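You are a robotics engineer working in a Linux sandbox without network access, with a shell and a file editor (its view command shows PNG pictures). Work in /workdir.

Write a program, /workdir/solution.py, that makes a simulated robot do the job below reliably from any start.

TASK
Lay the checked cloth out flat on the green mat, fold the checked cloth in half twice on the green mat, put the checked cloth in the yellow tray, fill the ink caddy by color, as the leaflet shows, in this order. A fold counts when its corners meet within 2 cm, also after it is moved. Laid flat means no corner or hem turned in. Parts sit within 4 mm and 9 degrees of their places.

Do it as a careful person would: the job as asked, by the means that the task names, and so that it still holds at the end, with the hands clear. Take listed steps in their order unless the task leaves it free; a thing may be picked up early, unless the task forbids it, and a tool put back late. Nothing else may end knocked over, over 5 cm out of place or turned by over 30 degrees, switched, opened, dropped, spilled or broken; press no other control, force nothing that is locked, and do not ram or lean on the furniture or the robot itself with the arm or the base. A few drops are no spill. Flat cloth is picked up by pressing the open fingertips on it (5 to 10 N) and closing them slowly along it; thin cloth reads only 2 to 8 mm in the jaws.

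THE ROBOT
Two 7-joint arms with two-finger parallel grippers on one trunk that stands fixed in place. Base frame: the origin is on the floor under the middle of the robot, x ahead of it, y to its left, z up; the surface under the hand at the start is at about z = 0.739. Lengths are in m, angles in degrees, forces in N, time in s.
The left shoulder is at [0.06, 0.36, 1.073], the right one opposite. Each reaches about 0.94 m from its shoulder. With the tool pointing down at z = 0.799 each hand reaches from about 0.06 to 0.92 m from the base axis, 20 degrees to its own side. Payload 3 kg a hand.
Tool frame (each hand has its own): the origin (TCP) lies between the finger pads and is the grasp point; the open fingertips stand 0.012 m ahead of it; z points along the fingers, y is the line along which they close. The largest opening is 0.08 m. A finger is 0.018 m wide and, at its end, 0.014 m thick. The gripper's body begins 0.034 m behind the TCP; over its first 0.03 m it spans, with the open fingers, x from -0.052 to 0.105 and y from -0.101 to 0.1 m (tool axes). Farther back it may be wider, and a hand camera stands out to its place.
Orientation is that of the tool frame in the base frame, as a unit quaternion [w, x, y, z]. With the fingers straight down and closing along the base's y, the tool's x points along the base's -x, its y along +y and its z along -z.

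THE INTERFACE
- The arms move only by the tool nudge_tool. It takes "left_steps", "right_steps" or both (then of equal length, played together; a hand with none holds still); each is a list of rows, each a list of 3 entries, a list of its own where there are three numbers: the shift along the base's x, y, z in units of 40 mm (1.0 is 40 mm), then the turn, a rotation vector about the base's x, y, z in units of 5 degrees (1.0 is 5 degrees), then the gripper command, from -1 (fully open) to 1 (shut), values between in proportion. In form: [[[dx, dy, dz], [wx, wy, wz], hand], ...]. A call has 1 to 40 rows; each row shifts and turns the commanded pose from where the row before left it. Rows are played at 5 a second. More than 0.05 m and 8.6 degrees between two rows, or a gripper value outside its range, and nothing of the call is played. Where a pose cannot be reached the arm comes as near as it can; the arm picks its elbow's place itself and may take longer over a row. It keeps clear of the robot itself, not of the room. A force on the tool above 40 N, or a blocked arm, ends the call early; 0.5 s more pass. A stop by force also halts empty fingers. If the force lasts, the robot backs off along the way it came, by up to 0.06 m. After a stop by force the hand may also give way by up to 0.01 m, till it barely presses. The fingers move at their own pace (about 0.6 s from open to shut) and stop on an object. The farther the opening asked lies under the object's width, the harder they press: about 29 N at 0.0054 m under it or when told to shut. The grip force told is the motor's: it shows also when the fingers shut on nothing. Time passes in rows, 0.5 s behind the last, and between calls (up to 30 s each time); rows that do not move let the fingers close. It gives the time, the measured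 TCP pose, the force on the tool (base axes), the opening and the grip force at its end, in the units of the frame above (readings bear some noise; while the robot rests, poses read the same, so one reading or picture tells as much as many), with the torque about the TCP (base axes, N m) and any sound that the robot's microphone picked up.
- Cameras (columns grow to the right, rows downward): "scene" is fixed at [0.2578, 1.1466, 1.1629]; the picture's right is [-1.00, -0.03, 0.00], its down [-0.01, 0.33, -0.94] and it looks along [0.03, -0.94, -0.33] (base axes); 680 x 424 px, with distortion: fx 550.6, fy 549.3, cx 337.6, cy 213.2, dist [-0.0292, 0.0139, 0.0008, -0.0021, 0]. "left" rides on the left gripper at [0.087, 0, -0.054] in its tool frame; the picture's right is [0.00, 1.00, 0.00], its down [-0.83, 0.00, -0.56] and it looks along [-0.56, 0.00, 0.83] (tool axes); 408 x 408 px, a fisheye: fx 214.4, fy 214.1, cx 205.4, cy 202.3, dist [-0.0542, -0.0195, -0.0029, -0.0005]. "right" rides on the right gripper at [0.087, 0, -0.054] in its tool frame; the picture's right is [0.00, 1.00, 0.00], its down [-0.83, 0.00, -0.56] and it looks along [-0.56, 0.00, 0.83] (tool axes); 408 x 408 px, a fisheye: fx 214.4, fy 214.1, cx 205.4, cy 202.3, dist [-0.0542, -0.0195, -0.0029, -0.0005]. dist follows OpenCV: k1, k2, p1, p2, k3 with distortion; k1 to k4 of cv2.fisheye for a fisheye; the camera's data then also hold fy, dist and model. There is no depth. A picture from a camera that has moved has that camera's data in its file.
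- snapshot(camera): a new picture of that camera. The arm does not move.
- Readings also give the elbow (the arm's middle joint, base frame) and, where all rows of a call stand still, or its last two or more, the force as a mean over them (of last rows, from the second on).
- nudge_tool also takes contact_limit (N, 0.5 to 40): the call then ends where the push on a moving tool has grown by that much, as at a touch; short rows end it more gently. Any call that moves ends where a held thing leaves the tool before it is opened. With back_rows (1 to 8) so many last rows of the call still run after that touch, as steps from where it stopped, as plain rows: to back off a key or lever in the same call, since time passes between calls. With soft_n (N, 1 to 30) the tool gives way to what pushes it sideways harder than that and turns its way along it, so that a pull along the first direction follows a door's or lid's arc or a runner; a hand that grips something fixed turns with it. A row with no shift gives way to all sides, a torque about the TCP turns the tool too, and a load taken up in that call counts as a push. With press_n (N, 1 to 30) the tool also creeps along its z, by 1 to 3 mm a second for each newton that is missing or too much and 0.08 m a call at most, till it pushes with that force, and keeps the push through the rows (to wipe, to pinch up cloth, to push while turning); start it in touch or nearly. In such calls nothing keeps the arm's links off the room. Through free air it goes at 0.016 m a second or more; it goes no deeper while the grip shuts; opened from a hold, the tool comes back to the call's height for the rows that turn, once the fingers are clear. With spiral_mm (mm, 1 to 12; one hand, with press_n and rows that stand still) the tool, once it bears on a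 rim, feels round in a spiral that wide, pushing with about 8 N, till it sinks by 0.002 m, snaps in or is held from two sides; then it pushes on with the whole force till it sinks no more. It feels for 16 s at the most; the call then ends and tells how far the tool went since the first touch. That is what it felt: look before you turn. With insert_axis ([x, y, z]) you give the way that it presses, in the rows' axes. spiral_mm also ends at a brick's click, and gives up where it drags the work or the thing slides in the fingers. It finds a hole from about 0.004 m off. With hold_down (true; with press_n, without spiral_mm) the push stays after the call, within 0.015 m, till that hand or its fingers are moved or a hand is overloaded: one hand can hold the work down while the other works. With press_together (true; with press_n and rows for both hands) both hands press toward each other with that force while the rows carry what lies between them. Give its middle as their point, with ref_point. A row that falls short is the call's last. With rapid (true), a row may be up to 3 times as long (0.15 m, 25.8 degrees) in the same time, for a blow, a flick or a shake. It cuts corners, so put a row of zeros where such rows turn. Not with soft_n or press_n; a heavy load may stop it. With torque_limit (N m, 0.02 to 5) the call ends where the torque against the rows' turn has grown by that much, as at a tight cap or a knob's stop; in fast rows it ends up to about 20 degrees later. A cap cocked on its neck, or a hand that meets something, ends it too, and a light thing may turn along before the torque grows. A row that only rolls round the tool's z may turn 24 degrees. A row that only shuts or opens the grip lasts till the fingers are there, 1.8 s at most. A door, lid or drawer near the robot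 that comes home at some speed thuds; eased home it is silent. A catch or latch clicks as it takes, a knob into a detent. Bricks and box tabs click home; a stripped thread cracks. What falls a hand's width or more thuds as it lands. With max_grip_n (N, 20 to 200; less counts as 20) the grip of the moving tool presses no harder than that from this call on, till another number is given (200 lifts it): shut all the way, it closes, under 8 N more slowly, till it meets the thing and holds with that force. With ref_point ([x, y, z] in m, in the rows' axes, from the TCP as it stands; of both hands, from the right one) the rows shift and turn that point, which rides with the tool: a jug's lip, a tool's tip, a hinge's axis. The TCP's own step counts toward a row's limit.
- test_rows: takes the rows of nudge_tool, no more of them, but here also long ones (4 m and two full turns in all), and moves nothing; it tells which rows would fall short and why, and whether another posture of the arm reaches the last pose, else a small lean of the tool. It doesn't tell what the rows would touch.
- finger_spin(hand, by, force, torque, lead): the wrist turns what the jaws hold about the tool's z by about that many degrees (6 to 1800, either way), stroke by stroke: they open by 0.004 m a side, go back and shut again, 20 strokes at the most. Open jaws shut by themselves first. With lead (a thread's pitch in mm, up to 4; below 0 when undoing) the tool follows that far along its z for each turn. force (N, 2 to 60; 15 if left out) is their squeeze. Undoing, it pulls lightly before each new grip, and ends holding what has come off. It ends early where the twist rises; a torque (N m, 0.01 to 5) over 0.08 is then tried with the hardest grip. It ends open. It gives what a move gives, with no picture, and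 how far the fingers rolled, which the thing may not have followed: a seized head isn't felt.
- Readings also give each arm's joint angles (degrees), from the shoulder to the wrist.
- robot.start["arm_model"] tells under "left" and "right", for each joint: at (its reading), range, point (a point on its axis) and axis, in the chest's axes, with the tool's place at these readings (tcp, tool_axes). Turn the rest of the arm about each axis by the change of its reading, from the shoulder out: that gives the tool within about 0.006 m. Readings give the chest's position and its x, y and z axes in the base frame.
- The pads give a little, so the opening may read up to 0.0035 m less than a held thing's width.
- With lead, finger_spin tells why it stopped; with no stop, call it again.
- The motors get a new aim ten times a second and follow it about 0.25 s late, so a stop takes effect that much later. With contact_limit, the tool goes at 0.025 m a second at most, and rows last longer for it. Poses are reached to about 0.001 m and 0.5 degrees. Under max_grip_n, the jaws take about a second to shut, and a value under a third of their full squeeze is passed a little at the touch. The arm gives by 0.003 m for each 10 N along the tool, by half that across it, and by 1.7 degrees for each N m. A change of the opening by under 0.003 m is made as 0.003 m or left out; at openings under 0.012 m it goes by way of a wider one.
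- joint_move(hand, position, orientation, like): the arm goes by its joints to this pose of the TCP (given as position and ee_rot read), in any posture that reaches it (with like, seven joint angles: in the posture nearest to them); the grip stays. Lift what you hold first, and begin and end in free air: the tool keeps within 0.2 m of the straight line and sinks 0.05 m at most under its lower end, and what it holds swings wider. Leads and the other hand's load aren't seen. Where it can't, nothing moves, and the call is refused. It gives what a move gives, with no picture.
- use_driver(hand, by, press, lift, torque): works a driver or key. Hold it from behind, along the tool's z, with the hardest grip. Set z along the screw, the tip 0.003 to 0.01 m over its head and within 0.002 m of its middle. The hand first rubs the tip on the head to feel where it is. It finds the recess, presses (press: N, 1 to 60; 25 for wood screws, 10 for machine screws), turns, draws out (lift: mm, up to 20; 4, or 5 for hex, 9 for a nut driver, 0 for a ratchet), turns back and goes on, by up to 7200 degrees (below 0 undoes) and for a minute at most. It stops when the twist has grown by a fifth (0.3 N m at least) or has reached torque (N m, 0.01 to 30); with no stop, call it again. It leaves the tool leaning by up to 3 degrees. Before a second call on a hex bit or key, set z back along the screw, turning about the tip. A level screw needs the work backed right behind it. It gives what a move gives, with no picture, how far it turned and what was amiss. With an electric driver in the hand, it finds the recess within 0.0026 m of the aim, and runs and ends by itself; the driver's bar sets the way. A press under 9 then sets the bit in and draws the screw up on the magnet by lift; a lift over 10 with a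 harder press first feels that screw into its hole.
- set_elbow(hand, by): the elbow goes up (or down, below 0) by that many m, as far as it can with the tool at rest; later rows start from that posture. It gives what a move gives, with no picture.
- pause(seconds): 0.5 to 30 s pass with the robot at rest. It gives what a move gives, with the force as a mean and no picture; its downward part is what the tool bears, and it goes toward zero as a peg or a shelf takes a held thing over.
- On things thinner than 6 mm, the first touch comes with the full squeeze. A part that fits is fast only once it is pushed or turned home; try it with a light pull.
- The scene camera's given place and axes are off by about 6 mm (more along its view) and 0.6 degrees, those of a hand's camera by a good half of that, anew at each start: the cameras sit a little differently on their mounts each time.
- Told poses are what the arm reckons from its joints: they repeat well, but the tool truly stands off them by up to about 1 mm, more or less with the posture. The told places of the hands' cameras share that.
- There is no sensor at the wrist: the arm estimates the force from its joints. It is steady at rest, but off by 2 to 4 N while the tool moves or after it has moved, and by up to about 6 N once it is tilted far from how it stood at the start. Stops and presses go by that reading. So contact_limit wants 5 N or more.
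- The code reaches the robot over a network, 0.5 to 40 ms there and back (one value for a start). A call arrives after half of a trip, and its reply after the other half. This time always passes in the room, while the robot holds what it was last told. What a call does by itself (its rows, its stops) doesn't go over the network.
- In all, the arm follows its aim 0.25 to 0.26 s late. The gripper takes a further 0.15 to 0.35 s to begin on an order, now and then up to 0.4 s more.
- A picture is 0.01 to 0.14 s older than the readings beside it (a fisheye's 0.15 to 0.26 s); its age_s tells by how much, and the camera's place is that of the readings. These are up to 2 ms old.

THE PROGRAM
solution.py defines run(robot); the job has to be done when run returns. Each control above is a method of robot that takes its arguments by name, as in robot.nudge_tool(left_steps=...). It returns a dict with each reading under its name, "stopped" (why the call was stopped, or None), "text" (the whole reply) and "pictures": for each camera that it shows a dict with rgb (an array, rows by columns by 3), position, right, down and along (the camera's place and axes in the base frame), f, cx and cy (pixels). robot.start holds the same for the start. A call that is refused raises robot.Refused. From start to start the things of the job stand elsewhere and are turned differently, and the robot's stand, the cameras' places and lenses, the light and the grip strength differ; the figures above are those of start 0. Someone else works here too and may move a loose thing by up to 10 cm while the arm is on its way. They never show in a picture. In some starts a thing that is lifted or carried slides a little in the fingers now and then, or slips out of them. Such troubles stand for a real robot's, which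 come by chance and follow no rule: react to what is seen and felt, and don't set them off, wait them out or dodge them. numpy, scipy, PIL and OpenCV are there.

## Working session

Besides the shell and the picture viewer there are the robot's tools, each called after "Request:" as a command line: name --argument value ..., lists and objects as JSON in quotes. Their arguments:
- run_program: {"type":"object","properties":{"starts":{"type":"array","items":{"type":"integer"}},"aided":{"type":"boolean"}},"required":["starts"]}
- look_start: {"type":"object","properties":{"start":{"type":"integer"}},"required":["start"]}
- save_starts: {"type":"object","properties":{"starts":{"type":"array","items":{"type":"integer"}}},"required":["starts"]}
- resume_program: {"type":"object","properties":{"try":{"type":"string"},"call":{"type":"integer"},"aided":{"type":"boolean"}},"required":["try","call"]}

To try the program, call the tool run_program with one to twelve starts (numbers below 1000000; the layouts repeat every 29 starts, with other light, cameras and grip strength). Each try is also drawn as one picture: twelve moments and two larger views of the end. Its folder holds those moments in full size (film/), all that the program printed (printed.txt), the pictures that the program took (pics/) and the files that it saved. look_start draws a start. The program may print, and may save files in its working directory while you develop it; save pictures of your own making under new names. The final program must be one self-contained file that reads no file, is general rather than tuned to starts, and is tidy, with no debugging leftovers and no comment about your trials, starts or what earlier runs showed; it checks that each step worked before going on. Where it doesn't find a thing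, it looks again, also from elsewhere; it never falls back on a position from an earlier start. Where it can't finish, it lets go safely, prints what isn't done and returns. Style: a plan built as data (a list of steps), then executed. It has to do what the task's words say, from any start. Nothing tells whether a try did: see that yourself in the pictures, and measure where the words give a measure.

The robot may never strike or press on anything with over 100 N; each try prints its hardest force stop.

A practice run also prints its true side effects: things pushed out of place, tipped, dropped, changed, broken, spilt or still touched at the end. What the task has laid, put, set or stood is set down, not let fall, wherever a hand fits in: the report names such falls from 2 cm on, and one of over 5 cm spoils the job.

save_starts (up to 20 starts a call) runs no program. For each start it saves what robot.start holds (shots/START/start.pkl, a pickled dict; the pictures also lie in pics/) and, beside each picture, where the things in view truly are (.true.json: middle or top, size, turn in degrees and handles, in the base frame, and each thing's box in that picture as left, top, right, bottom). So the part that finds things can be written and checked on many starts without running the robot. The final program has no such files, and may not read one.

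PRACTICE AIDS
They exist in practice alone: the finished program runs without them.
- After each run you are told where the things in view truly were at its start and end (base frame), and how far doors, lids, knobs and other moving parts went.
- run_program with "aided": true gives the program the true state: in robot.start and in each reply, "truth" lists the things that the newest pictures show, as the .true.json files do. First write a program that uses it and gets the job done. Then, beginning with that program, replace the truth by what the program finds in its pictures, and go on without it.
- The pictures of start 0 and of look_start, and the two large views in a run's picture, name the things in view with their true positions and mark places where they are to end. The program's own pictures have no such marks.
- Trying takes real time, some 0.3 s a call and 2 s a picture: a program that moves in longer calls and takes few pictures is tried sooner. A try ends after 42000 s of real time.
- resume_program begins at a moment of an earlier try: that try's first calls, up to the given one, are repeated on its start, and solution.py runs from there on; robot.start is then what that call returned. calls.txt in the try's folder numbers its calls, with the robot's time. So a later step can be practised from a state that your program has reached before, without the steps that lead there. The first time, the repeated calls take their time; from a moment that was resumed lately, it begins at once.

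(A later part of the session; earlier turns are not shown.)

```bash
cd /workdir && cat src/20_camera.py src/30_arms.py
```

```text
# ---------------------------------------------------------------- cameras

MOUNT_SPREAD = np.array([0.003] * 3 + [0.005] * 3)


class Picture:
    """A hand camera's picture. The mount corrects the camera's told place: a shift and a turn in its own axes."""
    WIDEST_RAY = 1.03
    BODY_SLOPE = 0.34
    FINGER_BOXES = ((0.011, -0.002, 0.017, -0.011, 0.015), (0.014, 0.001, 0.030, -0.040, -0.008))

    def __init__(self, data, tool, opening, mount):
        self.data, self.tool, self.opening = data, tool, opening
        self.rgb = np.asarray(data["rgb"], np.float32)
        self.focal = np.array([data["f"], data["fy"]])
        self.middle = np.array([data["cx"], data["cy"]])
        self.angles = np.linspace(0, 1.3, 400)
        self.radii = self.angles * np.polyval([*data["dist"][::-1], 1.0], self.angles ** 2)
        self.remount(mount)
        self.clear = self.unhidden_pixels()

    def remount(self, mount):
        told = Rotation.from_matrix(np.array([self.data[k] for k in ("right", "down", "along")]).T)
        self.eye = np.asarray(self.data["position"]) + told.apply(mount[:3])
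        self.axes = (told * Rotation.from_rotvec(mount[3:])).as_matrix()

    def pixels(self, points):
        seen = (np.asarray(points) - self.eye) @ self.axes
        off_axis = np.maximum(np.hypot(seen[..., 0], seen[..., 1]), 1e-9)
        radius = np.interp(np.arctan2(off_axis, seen[..., 2]), self.angles, self.radii, right=3.0)
        return self.middle + self.focal * seen[..., :2] * (radius / off_axis)[..., None]

    def rays(self, pixels):
        spread = (np.asarray(pixels, float) - self.middle) / self.focal
        radius = np.maximum(np.linalg.norm(spread, axis=-1, keepdims=True), 1e-9)
        angle = np.interp(radius, self.radii, self.angles)
        return np.concatenate([spread / radius * np.sin(angle), np.cos(angle)], -1) @ self.axes.T

    def on_level(self, pixels, z):
        rays = self.rays(pixels)
        return self.eye + rays * ((z - self.eye[2]) / np.minimum(rays[..., 2:], -1e-3))

    def unhidden_pixels(self):
        """The pixels inside the lens's circle that neither the fingers nor the gripper's body cover."""
        clear = np.zeros(self.rgb.shape[:2], np.uint8)
        radius = self.focal[0] * np.interp(self.WIDEST_RAY, self.angles, self.radii)
        cv2.circle(clear, tuple(np.round(self.middle).astype(int).tolist()), int(radius), 1, -1)
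        for side, (half, inner, outer, back, front) in product((1, -1), self.FINGER_BOXES):
            box = np.array(list(product((-half, half), (inner, outer), (back, front))))
            box[:, 1] = side * (box[:, 1] + self.opening / 2)
            corners = self.pixels(self.tool.p + self.tool.r.apply(box))
            cv2.fillConvexPoly(clear, cv2.convexHull(np.round(corners).astype(np.int32)), 0)
        rays = self.rays(np.stack(np.indices(clear.shape)[::-1], -1)) @ self.tool.r.as_matrix()
        clear[rays[..., 2] < -self.BODY_SLOPE * rays[..., 0]] = 0
        return clear

    def colours(self, points):
        """The colours seen at a 2-D array of points, and which of the points are in view."""
        pixels = self.pixels(points).astype(np.float32)
        return (cv2.remap(self.rgb, pixels, None, cv2.INTER_LINEAR, borderMode=cv2.BORDER_REPLICATE),
                cv2.remap(self.clear, pixels, None, cv2.INTER_NEAREST) > 0)


def plan_view(pictures, grid, z):
    """The level z as seen from above, each spot taken from the camera nearest to it."""
    rgb = np.zeros(grid.shape + (3,), np.float32)
    best = np.full(grid.shape, np.inf)
    points = at(grid.xy, z)
    for picture in pictures:
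        colours, seen = picture.colours(points)
        distance = np.where(seen, np.linalg.norm(points - picture.eye, axis=-1), np.inf)
        rgb[distance < best] = colours[distance < best]
        best = np.minimum(best, distance)
    return rgb, np.isfinite(best)


# ---------------------------------------------------------------- arms

class Arms:
    """Moves the two hands by absolute poses and openings, and takes their cameras' pictures."""
    ROW_TIME = 0.2
    WRIST_BACK, WRIST_ASIDE = 0.207, 0.088
    STRETCH_RANGE = (0.235, 0.712)

    def __init__(self, robot):
        self.robot = robot
        self.state = robot.start
        chest = np.array(robot.start["chest position"])
        self.shoulder = {h: chest + [0.06, 0.36 * SIDE[h], 0.0] for h in HANDS}
        self.asked_opening = {h: FULL_OPENING for h in HANDS}
        self.mount = {h: np.zeros(6) for h in HANDS}

    def pose(self, hand):
        w, x, y, z = self.state[hand + "_ee_rot"]
        return Pose(np.array(self.state[hand + "_position"]), Rotation.from_quat([x, y, z, w]))

    def opening(self, hand):
        return self.state[hand + "_opening"]

    def picture(self, hand):
        data = self.robot.snapshot(camera=hand)["pictures"][hand]
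        return Picture(data, self.pose(hand), self.opening(hand), self.mount[hand])

    def bearing(self, hand, xy):
        return angle_of(np.asarray(xy)[:2] - self.shoulder[hand][:2])

    def twist(self, hand, pose):
        """How far the wrist is rolled from the middle of its range."""
        return wrap(pose.yaw - self.bearing(hand, pose.p) + 45 * SIDE[hand])

    def reserve(self, hand, *poses):
        """How much reach is left at the worst of the poses; below 0 where one is out of reach."""
        least = np.inf
        for pose in poses:
            x, y, z = pose.r.inv().apply(self.shoulder[hand] - pose.p)
            stretch = np.hypot(np.hypot(x, y) - self.WRIST_ASIDE, z + self.WRIST_BACK)
            least = min(least, stretch - self.STRETCH_RANGE[0], self.STRETCH_RANGE[1] - stretch,
                        (152 - abs(self.twist(hand, pose))) * 0.004)
        return least

    def within_reach(self, hand, pose, reserve=0.02):
        """The pose, shifted along the line from the shoulder as little as it takes to reach it."""
        outward = at(heading(self.bearing(hand, pose.p)), 0)
        options = (pose.shifted(outward * shift) for shift in sorted(np.arange(-100, 60) * 0.005, key=abs))
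        return next((option for option in options if self.reserve(hand, option) >= reserve), pose)

    @staticmethod
    def row(last, pose, opening):
        return [((pose.p - last.p) / 0.04).tolist(), ((pose.r * last.r.inv()).as_rotvec(degrees=True) / 5).tolist(),
                float(np.clip(1 - 2 * opening / FULL_OPENING, -1, 1))]

    def can_reach(self, hand, poses):
        """Whether the robot says that the hand gets through all the poses."""
        rows = [self.row(last, pose, self.asked_opening[hand]) for last, pose in zip([self.pose(hand)] + poses, poses)]
        return "fall short" not in self.robot.test_rows(**{hand + "_steps": rows})["text"]

    def play(self, tracks, **options):
        """Plays a list of (pose, opening) for each hand, a row for each entry. Tells why it stopped, if it did."""
        rows = {}
        for hand, track in tracks.items():
            before = [self.pose(hand)] + [pose for pose, _ in track]
            rows[hand] = [self.row(last, *entry) for last, entry in zip(before, track)]
            self.asked_opening[hand] = track[-1][1]
        for first in range(0, max(map(len, rows.values())), 40):
            steps = {hand + "_steps": rows[hand][first:first + 40] for hand in rows}
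            self.state = self.robot.nudge_tool(**steps, **options)
            if self.state["stopped"]:
                break
        return self.state["stopped"]

    def between(self, hand, start, goal, share):
        """A pose on the way to the goal, with the wrist rolling the way round that its range allows."""
        roll = (self.twist(hand, goal) - self.twist(hand, start)
                + wrap(self.bearing(hand, goal.p) - self.bearing(hand, start.p)))
        if abs(wrap(goal.yaw - start.yaw)) < 20:
            roll = wrap(goal.yaw - start.yaw)
        pose = start.towards(Pose(goal.p, turn(UP, -roll) * goal.r), share)
        return Pose(pose.p, turn(UP, roll * share) * pose.r)

    def glide(self, goals, speed=0.2, opening=None, **options):
        """One straight move of each given hand, easing off at the end. Tells why it stopped, if it did."""
        starts = {hand: self.pose(hand) for hand in goals}
        rows = 1.0
        for hand, goal in goals.items():
            distance, angle = starts[hand].gap(self.between(hand, starts[hand], goal, 0.1))
            rows = max(rows, 10 * distance / (speed * self.ROW_TIME), 10 * angle / 7.5)
        pace = np.ones(int(np.ceil(rows)))
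        if speed > 0.06 and rows > 1:
            pace = np.r_[0.5, pace[1:], 0.45, 0.15]
        shares = np.cumsum(pace) / pace.sum()
        return self.play({hand: [(self.between(hand, starts[hand], goal, share),
                                  self.asked_opening[hand] if opening is None else opening) for share in shares]
                          for hand, goal in goals.items()}, **options)

    def move(self, goals, speed=0.2, opening=None, within=0.004):
        """Brings each given hand to its goal, or raises Trouble."""
        for _ in range(3):
            stopped = self.glide(goals, speed, opening)
            gaps = np.array([self.pose(hand).gap(goal) for hand, goal in goals.items()]).max(0)
            if gaps[0] <= within and gaps[1] <= 0.5 + 400 * within:
                return
            if stopped and "force" in stopped:
                raise Trouble("a hand met something on its way")
        if gaps[0] > within + 0.006 or gaps[1] > 5:
            raise Trouble("a hand cannot reach its goal")

    def lift(self, hands, height, speed=0.15):
        self.move({hand: self.pose(hand).raised(height) for hand in hands}, speed, within=0.01)

    def set_opening(self, hands, opening, **options):
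        return self.play({hand: [(self.pose(hand), opening)] for hand in hands}, **options)

    def swing_elbow_out(self, hand):
        """Close to the shoulder, the arm presses steadily only with its elbow low."""
        above = self.state[hand + "_elbow"][2] - self.shoulder[hand][2]
        if np.linalg.norm((self.pose(hand).p - self.shoulder[hand])[:2]) < 0.42 and above > 0.18:
            self.state = self.robot.set_elbow(hand=hand, by=0.16 - above)

    def is_wound_up(self, hand, way):
        """Whether a joint would come near the end of its range on the way."""
        start, angles = self.pose(hand), self.state[hand + "_joint angles"]
        if abs(angles[0] + wrap(self.bearing(hand, way[-1].p) - self.bearing(hand, start.p))) > 160:
            return True
        return angles[5] < 5 and not self.can_reach(hand, [
            self.between(hand, last, pose, share) for last, pose in zip([start] + way, way) for share in (0.33, 0.67, 1.0)])

    def unwind(self, hand, pose):
        """Brings the hand to the pose by the arm's joints, with the elbow up over the shoulder."""
        self.state = self.robot.joint_move(hand=hand, position=pose.p.tolist(), like=[0, 0, 0, 130, 0, 55, 0],
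                                           orientation=np.roll(pose.r.as_quat(), 1).tolist())

    def touch_down(self, hand, goal, force=5.0, speed=0.015):
        """Goes slowly towards the goal until the hand meets something; tells whether it did."""
        return bool(self.glide({hand: goal}, speed, contact_limit=force))
```

```bash
cd /workdir && cat src/40_table.py src/50_sight.py
```

```text
# ---------------------------------------------------------------- colours

def greenness(rgb):
    red, green, blue = np.moveaxis(rgb, -1, 0)
    return np.where(green > 0.95 * blue, (green - red) / (green + red + 12), 0.0)


def redness(rgb):
    red, green, blue = np.moveaxis(rgb, -1, 0)
    return (red - green - np.maximum(green - blue, 0)) / (red + green + 12)


def yellowness(rgb):
    red, green, blue = np.moveaxis(rgb, -1, 0)
    return (np.minimum(red, green) - blue - 0.5 * np.abs(red - green)) / (green + blue + 12)


def blueness(rgb):
    red, green, blue = np.moveaxis(rgb, -1, 0)
    return np.where(blue > green, (blue - red) / (blue + red + 12), 0.0)


def without_cast(rgb, bare_table):
    """The colours rescaled so that the bare table, which covers much of the given mask, is grey."""
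    samples = rgb[bare_table]
    if len(samples) < 30:
        return rgb
    paleness = samples.min(1)
    pale = samples[paleness >= np.percentile(paleness, 60)]
    unclipped = pale[pale.max(1) < 250]
    white = np.median(unclipped if len(unclipped) > 0.2 * len(pale) else pale, 0) + 1
    return rgb * (white.mean() / white)


# ---------------------------------------------------------------- table and mat

MAT_SIZE = np.array([0.37, 0.41])
MAT_THICKNESS = 0.002
LEAFLET_SLOPE = 1.7


def rough_mat(pictures):
    """The mat's place from its green, or None where too little of it shows."""
    grid = Grid(Rect(np.array([0.62, 0.0]), np.array([1.0, 2.0]), 0.0), 0.005)
    green, other = np.zeros(grid.shape, bool), np.zeros(grid.shape, bool)
    for picture in pictures:
        rgb, seen = picture.colours(at(grid.xy, ROUGH_TABLE_Z))
        green |= seen & (greenness(rgb) > 0.15)
        other |= seen & ~grid.closed(redness(rgb) > 0.2, 0.02)
    patches = grid.patches(grid.opened(green, 0.01), 0.4 * MAT_SIZE.prod())
    if not patches:
        return None
    votes = cv2.GaussianBlur(np.where(patches[0], 1.0, -1.0 * other), (0, 0), 1.0)
    spots = Grid(Rect(np.zeros(2), MAT_SIZE, 0.0), 0.005).xy
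    box = Rect.around(grid.xy[patches[0]]).seen_along(0)

    def placed(v):
        return Rect(box.centre + v[:2] / 100, MAT_SIZE, box.yaw + v[2])

    return placed(minimize(lambda v: -grid.read(votes, placed(v).world(spots)).mean(), np.zeros(3),
                           method="Nelder-Mead", options={"initial_simplex": np.vstack([np.zeros(3), np.eye(3)])}).x)


def mat_edge_pixels(picture):
    """Where the mat's green meets the bare table, to a fraction of a pixel."""
    rgb = cv2.GaussianBlur(picture.rgb, (0, 0), 0.8)
    green = ndimage.binary_opening(greenness(rgb) > 0.13, iterations=2)
    spoilt = ndimage.binary_dilation((redness(rgb) > 0.2) | (picture.clear == 0), iterations=7)
    rim = np.argwhere(green & ~ndimage.binary_erosion(green) & ~spoilt)
    outward = -np.stack(np.gradient(ndimage.gaussian_filter(green * 1.0, 2.5)), -1)[tuple(rim.T)]
    outward /= np.maximum(np.linalg.norm(outward, axis=1, keepdims=True), 1e-9)
    steps = np.linspace(-3.5, 4.5, 17)
    profile = ndimage.map_coordinates(rgb[..., 0], (rim + steps[:, None, None] * outward).T, order=1)
    dark, light = profile[:, :1], profile[:, -1:]
    rise = np.clip((profile - dark) / np.maximum(light - dark, 1), 0, 1)
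    edge = rim + outward * (steps[-1] + 0.25 - 0.5 * rise.sum(1, keepdims=True))
    return edge[light[:, 0] > 1.8 * dark[:, 0], ::-1]


class Table:
    """Knows where the mat lies and how high, and brings the hands and their cameras about over it."""

    def __init__(self, arms):
        self.arms = arms
        self.mat = self.edge = None
        self.mat_z = ROUGH_TABLE_Z + MAT_THICKNESS

    @property
    def z(self):
        return self.mat_z - MAT_THICKNESS

    def shortfall(self, hand, spots, r):
        """How much reach the hand lacks to work at all the spots with this orientation."""
        poses = [on_tips(xy, self.mat_z + height, r) for xy in spots for height in (0.0, 0.1)]
        return max(0.018 - self.arms.reserve(hand, *poses), 0.0)

    def leaning(self, hand, spots, yaw, lean=0.0):
        """The orientation along yaw, as near to the given lean as lets the hand work at all the spots."""
        leans = sorted(range(-40, 23, 2), key=lambda other: abs(other - lean))
        return min((facing(yaw, other) for other in leans), key=lambda r: self.shortfall(hand, spots, r))

    def stance(self, spots, yaws, hands=HANDS):
        """The hand that suits work at the spots best, and its orientation at each: along one of the yaws or against it."""
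        def strain(option):
            hand, rs = option
            twist = max(abs(self.arms.twist(hand, on_tips(xy, self.z, r))) for xy, r in zip(spots, rs))
            distance = np.linalg.norm(np.mean(spots, 0) - self.arms.shoulder[hand][:2])
            return (max(200 * self.shortfall(hand, [xy], r) + 8 * (1 + r.apply(UP)[2]) for xy, r in zip(spots, rs))
                    + (twist / 150) ** 2 + abs(distance - 0.5))

        return min(((hand, [self.leaning(hand, [xy], yaw + flip) for xy in spots])
                    for hand, yaw, flip in product(hands, yaws, (0, 180))), key=strain)

    def rest_pose(self, hand, clear_of):
        """A place for an idle hand, up and well to its own side of the given point."""
        aside = np.clip(SIDE[hand] * clear_of[1] + 0.42, 0.30, 0.85)
        xy = np.array([0.38, SIDE[hand] * aside])
        return Pose(at(xy, self.z + 0.27), facing(self.arms.bearing(hand, xy)))

    def make_room(self, hand, xy):
        """Takes the other hand out of the way of work at xy."""
        other = OTHER[hand]
        now, rest = self.arms.pose(other), self.rest_pose(other, xy)
        if SIDE[other] * (rest.p[1] - now.p[1]) > 0.07:
            self.travel({other: rest})

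    def withdraw(self):
        self.travel({hand: self.rest_pose(hand, self.mat.centre) for hand in HANDS}, FULL_OPENING, clearance=0.15)

    def hands_clear(self):
        return all(self.arms.pose(hand).p[2] > self.z + 0.15 for hand in HANDS)

    def travel(self, goals, opening=None, clearance=0.11, speed=0.24):
        """Takes hands to their goals, keeping that high over the table on the way."""
        def lifted(pose):
            return pose.raised(max(0.0, self.z + clearance - pose.p[2]))

        arms = self.arms
        if any(arms.pose(hand).p[2] < self.z + clearance - 0.01 for hand in goals):
            arms.move({hand: lifted(arms.pose(hand)) for hand in goals}, speed, within=0.01)
        for hand, goal in goals.items():
            if arms.asked_opening[hand] and arms.is_wound_up(hand, self.way_to(hand, lifted(goal))):
                self.unwind(hand)
            for pose in self.way_to(hand, lifted(goal))[:-1]:
                arms.move({hand: pose}, speed, within=0.02)
        arms.move({hand: lifted(pose) for hand, pose in goals.items()}, speed, opening, within=0.008)
        if any(pose.p[2] < self.z + clearance for pose in goals.values()):
            arms.move(goals, min(speed, 0.15))

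    def unwind(self, hand):
        ahead = Pose(at(self.arms.shoulder[hand][:2] + [0.44, 0.0], self.z + 0.3), facing(0))
        self.make_room(hand, ahead.p)
        self.arms.glide({hand: Pose(ahead.p, self.arms.pose(hand).r)})
        self.arms.unwind(hand, ahead)

    def way_to(self, hand, goal):
        """The poses that lead to the goal. Where the straight way leaves the arm's reach, the hand turns at an easy distance."""
        arms, start = self.arms, self.arms.pose(hand)
        if arms.reserve(hand, *(arms.between(hand, start, goal, share) for share in np.linspace(0.1, 0.9, 9))) >= 0:
            return [goal]
        easy = arms.shoulder[hand][:2] + 0.55 * heading(arms.bearing(hand, (start.p + goal.p) / 2))
        return [Pose(at(easy, max(start.p[2], goal.p[2])), r) for r in (start.r, goal.r)] + [goal]

    def short_of_leaflet(self, pose):
        """The pose, drawn back as far as it takes to keep the gripper off the leaflet, which leans behind the mat."""
        corners = pose.p + pose.r.apply(BODY_CORNERS)
        x, y = self.mat.local(corners).T
        excess = (x - MAT_SIZE[0] / 2 - (corners[:, 2] - self.z) / LEAFLET_SLOPE).max() + 0.02
        return pose.shifted(at(self.mat.axes[0], 0) * -excess) if excess > 0 and y.min() < 0.19 else pose

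    def look_from(self, hand, pose):
        pose = self.arms.within_reach(hand, self.short_of_leaflet(pose))
        self.make_room(hand, pose.p)
        self.travel({hand: pose}, FULL_OPENING if self.arms.asked_opening[hand] else 0.0)
        return self.arms.picture(hand)

    def look_at(self, hand, xy, height, yaw=None, lean=-12.0):
        """A picture of the spot xy from about that height."""
        yaw = self.arms.bearing(hand, xy) if yaw is None else yaw
        r = facing(yaw, lean)
        eye = at(xy - heading(yaw) * 0.05 * height, self.z + height)
        return self.look_from(hand, Pose(eye - r.apply([0.087, 0.0, -0.054]), r))

    def nearer_hand(self, xy):
        return min(HANDS, key=lambda hand: abs(np.linalg.norm(xy - self.arms.shoulder[hand][:2]) - 0.45))

    def find_mat(self):
        arms = self.arms
        pictures = [arms.picture(hand) for hand in HANDS]
        for aside in (0.22, 0.6, None):
            self.mat = rough_mat(pictures)
            if self.mat is not None:
                return
            if aside is not None:
                self.travel({h: Pose(np.array([0.45, aside * SIDE[h], 1.15]), facing(0)) for h in HANDS})
                pictures += [arms.picture(hand) for hand in HANDS]
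        raise Trouble("the green mat is not to be seen")

    def survey(self):
        """Finds the mat, feels its height, and learns from its edges how the cameras sit on the hands."""
        self.find_mat()
        feeler = self.nearer_hand(self.mat.centre)
        views = {}
        for hand in (OTHER[feeler], feeler):
            bearing = self.arms.bearing(hand, self.mat.centre)
            views[hand] = [self.look_at(hand, self.mat.centre, height, bearing + swing * SIDE[hand], lean)
                           for height, swing, lean in ((0.24, 50, -20), (0.32, 0, -10), (0.18, -30, 5),
                                                       (0.22, -100, -15))]
        self.fit_cameras(views, height_felt=False)
        self.feel_mat(feeler, views[feeler])
        self.fit_cameras(views, height_felt=True)
        self.find_edge()

    def find_edge(self):
        """Finds how far before the mat's middle the table ends."""
        spot = self.mat.world([-MAT_SIZE[0] / 2, 0.0])
        band = Grid(Rect(spot - self.mat.axes[0] * 0.045, np.array([0.08, 0.36]), self.mat.yaw), 0.001)
        rgb, seen = plan_view([self.look_at(self.nearer_hand(spot), spot, 0.22, self.mat.yaw)], band, self.z)
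        rise = np.percentile(np.gradient(rgb.min(-1), axis=0) * seen, 65, axis=1)
        self.edge = self.mat.local(band.xy[ndimage.gaussian_filter1d(rise, 1.0).argmax(), 0])[0]

    def feel_mat(self, hand, pictures):
        grid = Grid(self.mat, 0.005)
        rgb, _ = plan_view(pictures, grid, self.mat_z)
        room = ndimage.distance_transform_edt(np.pad(grid.closed(greenness(rgb) > 0.12, 0.005), 1))[1:-1, 1:-1]
        spot = grid.world(np.unravel_index(room.argmax(), room.shape))
        pose = Pose(at(spot, self.mat_z + FINGERTIP), facing(self.arms.pose(hand).yaw))
        self.travel({hand: pose.raised(0.018)}, opening=0.02)
        if not self.arms.touch_down(hand, pose.raised(-0.02)):
            raise Trouble("the mat is not where it was seen")
        self.mat_z = self.arms.pose(hand).p[2] - FINGERTIP
        self.arms.lift([hand], 0.1)

    def fit_cameras(self, views, height_felt):
        edges = {hand: [mat_edge_pixels(picture) for picture in views[hand]] for hand in HANDS}

        def unpack(v):
            mat = Rect(self.mat.centre + v[:2] * 0.01, MAT_SIZE + v[4] * 0.001, self.mat.yaw + v[2])
            z = self.mat_z + (0.0 if height_felt else v[3] * 0.01)
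            return mat, z, dict(zip(HANDS, v[5:].reshape(2, 6) * MOUNT_SPREAD))

        def misses(v):
            mat, z, mounts = unpack(v)
            out = []
            for hand in HANDS:
                for picture, pixels in zip(views[hand], edges[hand]):
                    picture.remount(mounts[hand])
                    points = picture.on_level(pixels, z)
                    pixel_size = ((points - picture.eye) ** 2).sum(1) / (picture.eye[2] - z) / picture.focal[0]
                    out.append(mat.inset(points) / pixel_size)
            return np.concatenate(out)

        v = np.zeros(17)
        for gate, scale in ((15.0, 2.0), (2.0, 0.4)):
            near = np.abs(misses(v)) < gate
            if near.sum() < 600:
                raise Trouble("the mat's edges are not to be made out")
            v = least_squares(lambda v: np.r_[misses(v)[near], 0.3 * v], v, loss="soft_l1", f_scale=scale).x
        self.mat, self.mat_z, self.arms.mount = unpack(v)


# ---------------------------------------------------------------- seeing the cloth and the tray

CLOTH_SIDE = 0.302
CLOTH_THICKNESS = 0.0011
CHECK_PERIOD = CLOTH_SIDE / 12
TRAY_SIDE = 0.195
TRAY_RIM = 0.028
TRAY_FLOOR = 0.004
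LAUNDRY_HEIGHT = 0.038


def table_view(table, pictures, z, cell):
    """The mat and the table to its left in the plan view, in true colours: grid, colours and what is in view."""
    mat = table.mat
    grid = Grid(Rect(mat.world([0.125, 0.22]), np.array([0.65, 0.96]), mat.yaw), cell)
    rgb, seen = plan_view(pictures, grid, z)
    return grid, without_cast(rgb, seen & (mat.inset(grid.xy) < -0.01)), seen


def tray_in(table, picture):
    """The tray's rim, fitted to those of its edges that nothing covers; None where too little of it shows."""
    grid, rgb, seen = table_view(table, [picture], table.z + TRAY_RIM, 0.002)
    patches = grid.patches(grid.opened(grid.closed(seen & (yellowness(rgb) > 0.1), 0.004), 0.004), 0.3 * TRAY_SIDE ** 2)
    if not patches:
        return None
    outline = grid.outline(patches[0])
    covered = grid.grown(~seen, 0.006) | grid.grown(grid.opened(redness(rgb) > 0.2, 0.002), 0.022)
    edges = outline[grid.read(covered, outline) < 0.5]
    box = Rect.around(outline)

    def placed(v):
        return Rect(box.centre + v[:2] / 1000, np.full(2, TRAY_SIDE), box.yaw + v[2])

    def misses(v):
        return 1000 * np.r_[placed(v).inset(edges), np.minimum(placed(v).inset(outline), 0)]

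    tray = placed(least_squares(misses, np.zeros(3), loss="soft_l1").x)
    return tray if np.sum(np.abs(tray.inset(edges)) < 0.005) * grid.cell > 1.5 * TRAY_SIDE else None


class Sight:
    """The cloth as the pictures show it in the plan view."""

    def __init__(self, table, pictures, height=0.002):
        grid, rgb, seen = table_view(table, pictures, table.mat_z + height, 0.0015)
        self.grid, self.seen, self.pictures = grid, seen, pictures
        yellow = grid.opened(seen & (yellowness(rgb) > 0.1), 0.006)
        self.laundry = grid.opened(seen & (blueness(rgb) > 0.1) & (table.mat.inset(grid.xy) < -0.005), 0.004)
        self.red = red = np.where(seen, redness(rgb), 0.0)
        checks = grid.opened(red > 0.2, 0.002)
        checked = grid.closed((red > 0.07) & grid.grown(checks, 0.012), 0.014)
        inset = table.mat.inset(grid.xy)
        mask = seen & (greenness(rgb) < 0.1) & (checked | (inset > 0.005)) & ~yellow & ~self.laundry
        patches = grid.patches(grid.opened(mask, 0.003) & grid.grown(checks, 0.03), 0.003)
        if not patches:
            raise Trouble("the cloth is not to be seen")
        self.mask = ndimage.binary_fill_holes(patches[0])
        self.area = grid.area(self.mask)
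        self.middle = grid.xy[self.mask].mean(0)
        self.outline = grid.outline(self.mask)
        self.edges = self.outline[grid.read(grid.grown(seen, -0.005), self.outline) > 0.5]
        self.rect = Rect.along(self.outline).seen_along(table.mat.yaw)

    def extent(self, frame, aside):
        """Where the cloth begins and ends along the frame's first axis, that far aside of it."""
        local = frame.local(self.outline)
        band = local[np.abs(local[:, 1] - aside) < 0.012, 0]
        if not (np.any(band < 0) and np.any(band > 0)):
            raise Trouble("the cloth does not lie as it should")
        return np.median(band[band < 0]), np.median(band[band > 0])

    def halfway(self, frame, aside):
        """The place along the frame's first axis that has as many checks before it as behind it."""
        begin, end = self.extent(frame, aside)
        band = Grid(Rect(frame.world([(begin + end) / 2, aside]), np.array([end - begin - 0.004, CHECK_PERIOD]),
                         frame.yaw), 0.001)
        stripes = self.grid.read(self.red, band.xy).mean(1)
        along = frame.local(band.xy[:, 0])[:, 0]
        wave = (stripes - ndimage.gaussian_filter1d(stripes, 20)) * np.exp(-2j * np.pi * along / CHECK_PERIOD)
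        phase = np.unwrap(np.angle(ndimage.gaussian_filter1d(wave, 14, mode="constant")))
        count = along / CHECK_PERIOD + phase / (2 * np.pi)
        stripe_edge = np.round(count[0] + count[-1] - 0.5) / 2 + 0.25
        return np.interp(stripe_edge, count, along)

    def corners(self):
        """The outline's outermost points towards the corners of its rectangle."""
        outward = np.sign(self.rect.local(self.rect.corners()))
        return self.outline[(self.rect.local(self.outline) @ outward.T).argmax(0)]

    def corner_gaps(self):
        """How far the cloth stays from each corner of its rectangle."""
        return cKDTree(self.outline).query(self.rect.corners())[0]

    def follow(self, frame, outline):
        """Where a frame has gone, judged by a part of the outline that was seen with it before."""
        local, edges = frame.local(outline), cKDTree(self.edges)

        def moved(v):
            return Rect(frame.centre + v[:2] / 1000, frame.size, frame.yaw + v[2] / 2)

        def misses(v):
            return np.r_[edges.query(moved(v).world(local))[0] * 1000, 0.1 * v]

        v = np.zeros(3)
        for scale in (6.0, 1.5):
            v = least_squares(misses, v, loss="cauchy", f_scale=scale).x
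        return moved(v)
```

```bash
cd /workdir && cat src/60_cloth.py
```

```text
# ---------------------------------------------------------------- handling the cloth

PLEAT_WIDTH = 0.044
OVERHANG = 0.02
CORNER_OVERHANG = 0.027
HEM = np.array([0.0355, 0.002])
RELEASE_HEIGHT = 0.027
TRAY_WAY = np.array([(-0.056, 0.012), (-0.04, 0.055), (0.005, 0.12), (0.085, 0.165)])
DIPS = ((30, 0.028), (25, 0.026), (22, 0.023), (19, 0.02), (17, 0.017), (14, 0.013))


@dataclass
class Hold:
    """How a hand takes an end of the folded cloth: turned by yaw and leant against that end's frame."""
    hand: str
    yaw: float
    lean: float

    def pose(self, frame, along, z, tilt, opening=0.0):
        """The fingers swung ahead by tilt, with the lower one's tip at a point of the frame's first axis."""
        ahead, r = at(frame.axes[0], 0), facing(frame.yaw + self.yaw, self.lean)
        swing = turn(np.cross(ahead, UP), tilt)
        offset = ahead * np.sign(tilt) * opening / 2 - r.apply(UP) * FINGERTIP
        return Pose(at(frame.world([along, 0.0]), z) + swing.apply(offset), swing * r)


class Fingers:
    """What the fingers do to cloth: pinch, pat, slide and let go."""
    HOVER = 0.028

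    def __init__(self, table):
        self.table, self.arms = table, table.arms

    def hover(self, poses, opening, clearance=0.09):
        self.table.travel({hand: pose.raised(self.HOVER) for hand, pose in poses.items()}, opening, clearance)

    def land(self, poses):
        for hand in poses:
            self.arms.swing_elbow_out(hand)
        self.arms.move({hand: pose.raised(0.009) for hand, pose in poses.items()}, 0.05)
        for hand, pose in poses.items():
            if not self.arms.touch_down(hand, pose.raised(-0.012)):
                raise Trouble("the fingers met no surface")

    def pinch(self, poses, width):
        """Presses the open fingers on the cloth and closes them along it."""
        self.land(poses)
        for _ in range(4):
            openings = np.linspace(width, 0.0, int(width / 0.0039) + 2).repeat(2)
            if not self.arms.play({hand: [(Pose(self.arms.pose(hand).p, pose.r), opening) for opening in openings]
                                   for hand, pose in poses.items()}, press_n=8):
                break
            width = max(self.arms.opening(hand) for hand in poses)
        self.arms.move({hand: self.arms.pose(hand).raised(0.01) for hand in poses}, 0.05, opening=0.0)

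    def holding(self, hands, layers=1):
        return all(self.arms.opening(hand) >= 0.8 * layers * CLOTH_THICKNESS for hand in hands)

    def carry(self, paths):
        """Takes the held cloth along a list of poses for each hand."""
        while self.arms.play({hand: [(pose, 0.0) for pose in path] for hand, path in paths.items()}):
            hand, path = next(iter(paths.items()))
            reached = int(np.argmin([self.arms.pose(hand).gap(pose)[0] for pose in path]))
            if not self.holding(paths) or reached == len(path) - 1:
                break
            paths = {hand: path[reached + 1:] for hand, path in paths.items()}
        if not self.holding(paths):
            raise Trouble("the cloth slipped from the fingers")

    def draw(self, goals, speed=0.1):
        self.arms.move(goals, speed, within=0.008)
        if not self.holding(goals):
            raise Trouble("the cloth slipped from the fingers")

    def unpleat(self, hands, ahead):
        """Lets go with the fingers pressed down, so that the front one draws the pleat out ahead."""
        poses = {hand: self.arms.pose(hand) for hand in hands}
        self.land({hand: on_tips(pose.tip, self.table.mat_z, pose.r) for hand, pose in poses.items()})
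        self.arms.play({hand: [(self.arms.pose(hand).shifted(at(ahead, 0) * 0.55 * opening), opening)
                               for opening in np.arange(0.012, 0.06, 0.005)] for hand in hands}, press_n=3)
        self.arms.lift(hands, self.HOVER)

    def let_go(self, hands, ahead):
        """Opens the fingers a little, towards the side that the held fold is to fall on."""
        self.arms.play({hand: [(self.arms.pose(hand).shifted(at(ahead, 0) * (opening / 2 - 0.004)), opening)
                               for opening in (0.012, 0.018, 0.024, 0.03)] for hand in hands})
        self.arms.lift(hands, 0.05)

    def pat(self, spots, yaw, layers, opening=0.02, floor=None):
        """Presses the cloth flat at each of the spots."""
        floor = self.table.mat_z if floor is None else floor
        hand, rs = self.table.stance(spots, [yaw])
        self.table.make_room(hand, min(spots, key=lambda xy: SIDE[hand] * xy[1]))
        poses = [on_tips(xy, floor + layers * CLOTH_THICKNESS - 0.001, r) for xy, r in zip(spots, rs)]
        self.hover({hand: poses[0]}, opening)
        track = []
        for last, pose in zip(poses[:1] + poses, poses):
            shares = np.linspace(0, 1, int(np.ceil(np.max(np.divide(last.gap(pose), [0.04, 7])))) + 1)[1:]
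            track += [last.towards(pose, share).raised(self.HOVER) for share in shares]
            track += [pose.raised(height) for height in (0.024, 0.014, 0.005, 0.0, 0.0, 0.0, 0.016, self.HOVER)]
        self.arms.play({hand: [(pose, opening) for pose in track]})

    def slide(self, ways, opening):
        """Presses the fingertips on the cloth at the first of their poses, and slides it along through the others."""
        starts = {hand: way[0] for hand, way in ways.items()}
        self.hover(starts, opening)
        self.land(starts)
        for leg in range(1, max(map(len, ways.values()))):
            distance, angle = np.max([way[leg - 1].gap(way[leg]) for way in ways.values()], 0)
            shares = np.r_[0, np.linspace(0, 1, int(max(distance / 0.012, angle / 3, 3)) + 1)]
            sunk = {hand: self.arms.pose(hand).p[2] - way[leg - 1].p[2] for hand, way in ways.items()}
            if self.arms.play({hand: [(way[leg - 1].towards(way[leg], share).raised(sunk[hand]), opening) for share in shares]
                               for hand, way in ways.items()}, press_n=5):
                break
        self.arms.lift(ways, self.HOVER)

    def turn_about(self, start, goal, yaws):
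        """Slides folded cloth from one frame to another, with the open fingers pressed on its middle."""
        table, swing = self.table, wrap(goal.yaw - start.yaw)

        def way(hand, yaw):
            r = table.leaning(hand, [start.centre], yaw - swing)
            return [on_tips(start.centre, table.mat_z, r), on_tips(goal.centre, table.mat_z, turn(UP, swing) * r)]

        def ease(option):
            hand, poses = option
            roll = self.arms.twist(hand, poses[1]) - self.arms.twist(hand, poses[0])
            return min(self.arms.reserve(hand, *poses), 0.1) - poses[0].r.apply(UP)[2] - (abs(roll - swing) > 180)

        hand, poses = max(((hand, way(hand, goal.yaw + yaw)) for yaw, hand in product(yaws, HANDS)), key=ease)
        table.make_room(hand, min(start.centre, goal.centre, key=lambda xy: SIDE[hand] * xy[1]))
        self.slide({hand: poses}, 0.07)

    def take_overhang(self, hold, end, depth, layers):
        """Reaches under the end that stands out over the table's edge, turns it up and takes it that deep by its faces."""
        table, arms, hand = self.table, self.arms, hold.hand
        edge = table.edge - table.mat.local(end.centre)[0]
        table.make_room(hand, end.centre)
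        table.travel({hand: hold.pose(end, -0.006, table.z + 0.05, 20, FULL_OPENING)}, FULL_OPENING)
        for tilt, dip in DIPS:
            way = [hold.pose(end, along, table.z + height, tilt, FULL_OPENING) for along, height in (
                (-0.006, 0.02), (-0.006, -dip), (min(dip * np.tan(np.radians(tilt)) - 0.002, edge - 0.004), -dip),
                (edge - 0.004, 0.002), (depth, 0.012))]
            if arms.can_reach(hand, [pose.raised(-0.005) for pose in way]):
                break
        for pose in way:
            arms.move({hand: pose}, 0.05)
        arms.play({hand: [(hold.pose(end, depth, table.z + 0.012, tilt, opening), opening)
                          for opening in np.r_[np.linspace(0.07, 0, 8), 0, 0, 0]]})
        if not self.holding([hand], layers):
            raise Trouble("the fingers did not catch all layers of the cloth")

    def release(self):
        """Lays down on the mat whatever cloth the fingers hold, and lifts them clear."""
        table, arms, mat = self.table, self.arms, self.table.mat
        shut = [hand for hand in HANDS if not arms.asked_opening[hand]]
        held = {hand: arms.pose(hand) for hand in shut if self.holding([hand])}
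        if held:
            middle = np.mean([pose.p[:2] for pose in held.values()], 0)
            shift = at(mat.world(np.clip(mat.local(middle), [-0.2, -0.1], [0.1, 0.1])) - middle, 0)
            arms.glide({hand: pose.shifted(shift) for hand, pose in held.items()}, 0.1)
            arms.glide({hand: pose.shifted(shift).raised(min(table.mat_z + 0.03 - pose.p[2], 0)) for hand, pose in held.items()}, 0.06)
        if shut:
            arms.set_opening(shut, FULL_OPENING)
        for hand in HANDS:
            if arms.pose(hand).p[2] < table.z + 0.1:
                arms.lift([hand], 0.1)


class Cloth:
    """The steps of the job that concern the cloth."""
    HOME = np.array([0.0, 0.03])
    TRAY_SPOTS = ((0.15, 0.34), (0.05, 0.42), (0.22, 0.48), (0.1, 0.2))

    def __init__(self, table):
        self.table, self.arms, self.fingers = table, table.arms, Fingers(table)
        self.folded = self.tray = None

    def look(self, spots, height=0.22, thickness=0.002, hand=None):
        hand = hand or self.table.nearer_hand(np.mean(spots, 0))
        return Sight(self.table, [self.table.look_at(hand, xy, height, self.table.mat.yaw) for xy in spots], thickness)

    def look_at_mat(self):
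        return self.look(self.table.mat.world(self.HOME + [[-0.05, 0.0], [0.06, 0.0]]), 0.27)

    def lies_on_mat(self, sight, size, slack):
        """Whether the cloth lies on the mat as a full rectangle of about that size."""
        return (np.abs(np.sort(sight.rect.size) - size).max() < slack and sight.corner_gaps().max() < slack + 0.005
                and self.table.mat.inset(sight.outline).min() > 0)

    def is_flat(self):
        return self.lies_on_mat(self.look_at_mat(), CLOTH_SIDE, 0.01)

    def is_halved(self):
        return self.lies_on_mat(self.look_at_folded(), [CLOTH_SIDE / 2, CLOTH_SIDE - 0.005], 0.01)

    def is_quartered(self):
        return self.lies_on_mat(self.look_at_folded(), CLOTH_SIDE / 2, 0.014)

    def is_stowed(self):
        self.find_tray()
        sight = self.look([self.tray.centre], 0.22, 0.008)
        return self.tray.inset(sight.outline).min() > -0.01 and sight.rect.size.max() < CLOTH_SIDE / 2 + 0.03

    def look_at_folded(self):
        """Finds the folded cloth anew. Its frame runs along the first fold and has that on its left."""
        spots = [[-0.1, 0.0], [0.1, 0.0]] if self.folded.size[0] > 0.2 else [[0.0, 0.0]]
        sight = self.look(self.folded.world(spots), 0.22, 0.005)
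        self.folded = sight.rect.seen_along(self.folded.yaw)
        return sight

    def lift_over_step(self, sight):
        """Lifts the spread cloth's leading edge from the table over the mat's edge, where sliding fingers would catch."""
        table, mat, fingers = self.table, self.table.mat, self.fingers
        corner, tray = sight.corners()[3], tray_in(table, sight.pictures[0])
        spots = corner + np.array(list(product((-0.038, -0.06, -0.08), (0.012, 0.018, 0.024, 0.03)))) @ sight.rect.axes
        usable = (mat.inset(spots) < -0.014) & (tray.inset(spots) < -0.04 if tray else True)
        spot = spots[usable.argmax()]
        goal = spot - mat.axes[1] * (0.03 - mat.inset(spot))
        hand, (r, _) = table.stance([spot, goal], [sight.rect.yaw + 90])
        table.make_room(hand, spot)
        fingers.hover({hand: on_tips(spot, table.z, r)}, PLEAT_WIDTH)
        fingers.pinch({hand: on_tips(spot, table.z, r)}, PLEAT_WIDTH)
        for xy in (spot, goal):
            fingers.draw({hand: on_tips(xy, table.mat_z + 0.018, r)}, 0.03)
        fingers.unpleat([hand], sight.rect.axes[0])

    def draw_onto_mat(self, sight):
        """Slides the spread cloth by its leading corner past the tray and onto the mat, as far as one hand reaches."""
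        table, mat = self.table, self.table.mat
        inward = np.array([-0.016, 0.007])
        start = mat.local(sight.corners()[3] + inward @ sight.rect.axes)
        goal = self.HOME + inward + np.array([0.5, -0.5]) * CLOTH_SIDE - [0.06, 0.0]
        bend = np.array([min(start[0], goal[0] - 0.05), min(start[1], goal[1] + 0.03)])
        spots = mat.world([*np.linspace(start, bend, 4), goal])
        for count in range(len(spots), 1, -1):
            hand, rs = table.stance(spots[:count], [mat.yaw + 90])
            if all(r.apply(UP)[2] < -0.98 for r in rs):
                break
        table.make_room(hand, min(spots[:count], key=lambda xy: SIDE[hand] * xy[1]))
        self.fingers.slide({hand: [on_tips(xy, table.mat_z, r) for xy, r in zip(spots, rs)]}, 0.012)
        return count == len(spots)

    def square_up(self, sight):
        """Draws the spread cloth to its place on the mat by its two far corners."""
        table, mat = self.table, self.table.mat
        starts, goals = {}, {}
        for hand, corner in zip(HANDS, sight.corners()[[0, 3]]):
            inward = np.array([-0.025, -0.03 * SIDE[hand]])
            start = corner + inward @ sight.rect.axes
            goal = mat.world(self.HOME + inward + np.array([1, SIDE[hand]]) * CLOTH_SIDE / 2)
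            _, (r, _) = table.stance([goal, start], [mat.yaw - SIDE[hand] * yaw for yaw in (35, 60, 90)], [hand])
            starts[hand], goals[hand] = on_tips(start, table.mat_z, r), on_tips(goal, table.mat_z, r)
        table.travel({hand: pose.shifted([0, 0.05 * SIDE[hand], 0.12]) for hand, pose in starts.items()})
        self.fingers.slide({hand: [starts[hand], goals[hand]] for hand in HANDS}, 0.012)

    def lay_flat(self):
        mat = self.table.mat
        sight = self.look([mat.world([-0.02, 0.34])], 0.3)
        if mat.inset(sight.corners()[3]) < 0.012:
            self.lift_over_step(sight)
            sight = self.look([mat.world([-0.02, 0.28])], 0.3)
        if not self.draw_onto_mat(sight):
            self.draw_onto_mat(self.look([mat.world([-0.02, 0.15])], 0.3))
        self.square_up(self.look_at_mat())

    def fold_once(self):
        """Lifts the cloth by its middle line, so that the halves hang together, and lays it down trailing."""
        table, fingers, mat = self.table, self.fingers, self.table.mat
        piece = self.look_at_mat().rect
        lane = Rect(mat.world(self.HOME + [np.clip(0.565 - mat.centre[0], -0.015, 0.065), 0.0]), MAT_SIZE, mat.yaw)
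        self.folded = Rect(lane.world([-0.03, 0.0]), np.array([1.0, 0.5]) * CLOTH_SIDE, lane.yaw + 90)
        aside = {hand: 0.086 * SIDE[hand] for hand in HANDS}
        upright = {hand: table.leaning(hand, lane.world([[x, aside[hand]] for x in (-0.1, 0.1)]),
                                       lane.yaw - 90 * SIDE[hand], 10.0) for hand in HANDS}

        def pose(hand, frame, along, height):
            return on_tips(frame.world([along, aside[hand]]), table.mat_z + height,
                           turn(UP, frame.yaw - lane.yaw) * upright[hand])

        table.travel({hand: pose(hand, piece, 0, 0.13).shifted([0, 0.06 * SIDE[hand], 0]) for hand in HANDS}, PLEAT_WIDTH)
        grips = {hand: pose(hand, piece, Sight(table, [self.arms.picture(hand)]).halfway(piece, aside[hand]), 0)
                 for hand in HANDS}
        fingers.hover(grips, PLEAT_WIDTH)
        fingers.pinch(grips, PLEAT_WIDTH)
        fingers.draw({hand: pose(hand, piece, 0.02, 0.08) for hand in HANDS})
        fingers.draw({hand: pose(hand, lane, 0.11, 0.16) for hand in HANDS})
        fingers.carry({hand: [pose(hand, lane, along, np.interp(along, [-0.08, 0.04, 0.12], [0.008, 0.115, 0.138]))
                              for along in np.linspace(0.1, -0.1, 23)] for hand in HANDS})
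        fingers.let_go(HANDS, -lane.axes[0])
        fingers.pat(lane.world([[-0.108, y] for y in np.linspace(0.12, -0.12, 4)]), lane.yaw, 2)

    def choose_hold(self, goals):
        """The easiest way to take an end at the table's edge: the hold, the lane to take it in and the tilt at its goals.

        Goals gives, for a hold and the end's frame, the poses to be reached under each tilt, the best tilt first.
        """
        table, options = self.table, []
        for hand, yaw, lean, lane in product(HANDS, (90, -90), (0, -12), np.linspace(-0.09, 0.09, 7)):
            hold, end = Hold(hand, yaw, lean), table.mat.shifted([table.edge - OVERHANG, lane])
            takes = [hold.pose(end, 0.0, table.z + height, 30, FULL_OPENING) for height in (-0.03, 0.1)]
            for rank, (tilt, poses) in enumerate(goals(hold, end).items()):
                reserve = self.arms.reserve(hand, *takes, *poses)
                strain = (200 * max(0.015 - reserve, 0) - 3 * min(reserve, 0.04) + 0.5 * rank - 0.04 * lean
                          + 2 * abs(lane) + abs(self.arms.twist(hand, takes[0])) / 2000
                          + (yaw > 0 and lane < -0.06))
                options.append((strain, hold, lane, tilt))
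        return min(options, key=lambda option: option[0])[1:]

    def over_edge(self, sight, end, overhang, lane, yaws):
        """Slides the cloth so that a frame on its end stands out over the table's edge; gives that frame as it then is."""
        table = self.table
        outline, middle = end.local(sight.outline), end.local(sight.middle)
        goal = table.mat.shifted([table.edge - overhang, lane])
        for _ in range(3):
            self.fingers.turn_about(end.shifted(middle), goal.shifted(middle), yaws)
            sight = self.look([goal.world(middle + [0.02, 0.0])], 0.24, 0.004)
            end = sight.follow(goal.shifted(middle), goal.world(outline[outline[:, 0] > 0.05])).shifted(-middle)
            if abs(goal.local(end.centre)[0]) < 0.005 and abs(wrap(end.yaw - goal.yaw)) < 5:
                return end
        raise Trouble("the cloth does not slide to the table's edge")

    def fold_again(self):
        """Turns the strip's right end to the table's edge, takes it there and lays it on the other end."""
        table, fingers, aside = self.table, self.fingers, -0.005
        z = table.mat_z + RELEASE_HEIGHT
        hold, lane, tilt = self.choose_hold(lambda hold, end: {
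            tilt: [hold.pose(end, CLOTH_SIDE + 0.02, z, tilt, 0.04)] for tilt in (-34, -26, -18, -10, -2)})
        sight = self.look_at_folded()
        hind, front = sight.extent(self.folded, aside)
        end = self.over_edge(sight, self.folded.shifted([hind, aside]), OVERHANG, lane, (90, -90))
        fingers.take_overhang(hold, end, OVERHANG + 0.001, 2)
        hand, goal = hold.hand, end.shifted([front - hind, 0.0] - HEM)
        start, laid = self.arms.pose(hand), hold.pose(goal, 0.0, z, tilt)
        fingers.carry({hand: [start.towards(laid, share).raised(0.09 * np.sin(np.pi * share))
                              for share in np.sin(np.linspace(0.1, np.pi / 2, 28)) ** 2]})
        self.arms.play({hand: [(hold.pose(goal, opening, z, tilt, opening), opening)
                               for opening in np.linspace(0.012, 0.06, 11).repeat(2)]})
        self.arms.lift([hand], 0.05)
        self.folded = Rect(end.world([0.75 * CLOTH_SIDE, -aside]), np.full(2, CLOTH_SIDE / 2), end.yaw)

    def find_tray(self):
        """Looks for the tray where it was last or is likely to be, and then once more from right above it."""
        table = self.table
        for spot in ([self.tray.centre] if self.tray else []) + list(table.mat.world(self.TRAY_SPOTS)):
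            hand = table.nearer_hand(spot)
            tray = tray_in(table, table.look_at(hand, spot, 0.24 if self.tray else 0.3, table.mat.yaw))
            if tray and (not self.tray or np.linalg.norm(tray.centre - spot) > 0.02):
                tray = tray_in(table, table.look_at(hand, tray.centre, 0.22, table.mat.yaw))
            if tray:
                self.tray = tray.seen_along(table.mat.yaw)
                return
        raise Trouble("the tray is not to be seen")

    def into_tray(self, hold):
        """The way along the tray's diagonal on which the hanging packet comes to lie in it."""
        diagonal = Rect(self.tray.centre, self.tray.size, self.tray.yaw + 45)
        return [hold.pose(diagonal, along, self.table.z + TRAY_FLOOR + np.interp(along, *TRAY_WAY.T),
                          np.interp(along, [-0.06, -0.02], [20, 40]))
                for along in np.linspace(TRAY_WAY[-1, 0], TRAY_WAY[0, 0], 18)]

    def stow(self):
        """Turns the packet's loose corners to the table's edge, takes them there and lays the packet trailing into the tray."""
        table, fingers, arms = self.table, self.fingers, self.arms
        floor = table.z + TRAY_FLOOR
        self.find_tray()
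        hold, lane, tilt = self.choose_hold(lambda hold, end: {20: self.into_tray(hold)[::17]})
        sight = self.look_at_folded()
        corner = Rect(self.folded.corners()[3], self.folded.size, self.folded.yaw + 135)
        end = self.over_edge(sight, corner, CORNER_OVERHANG, lane, (90, -90, 0, 180))
        fingers.take_overhang(hold, end, CORNER_OVERHANG + 0.006, 4)
        hand = hold.hand
        for along, height in ((0.03, 0.07), (0.06, 0.14), (0.13, 0.22)):
            fingers.draw({hand: hold.pose(end, along, floor + height, 40)})
        for _ in range(3):
            fingers.draw({hand: self.into_tray(hold)[0].raised(0.06)})
            tray = tray_in(table, arms.picture(hand))
            if not tray or np.linalg.norm(tray.centre - self.tray.centre) < 0.015:
                break
            self.tray = tray.seen_along(self.tray.yaw)
        fingers.draw({hand: self.into_tray(hold)[0]})
        fingers.carry({hand: self.into_tray(hold)})
        diagonal = Rect(self.tray.centre, self.tray.size, self.tray.yaw + 45)
        arms.play({hand: [(hold.pose(diagonal, TRAY_WAY[0, 0] - 0.7 * opening, floor + 0.012 + 0.3 * opening, tilt, opening), opening)
                          for opening in np.linspace(0.012, 0.036, 6)]})
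        arms.lift([hand], 0.05)
```

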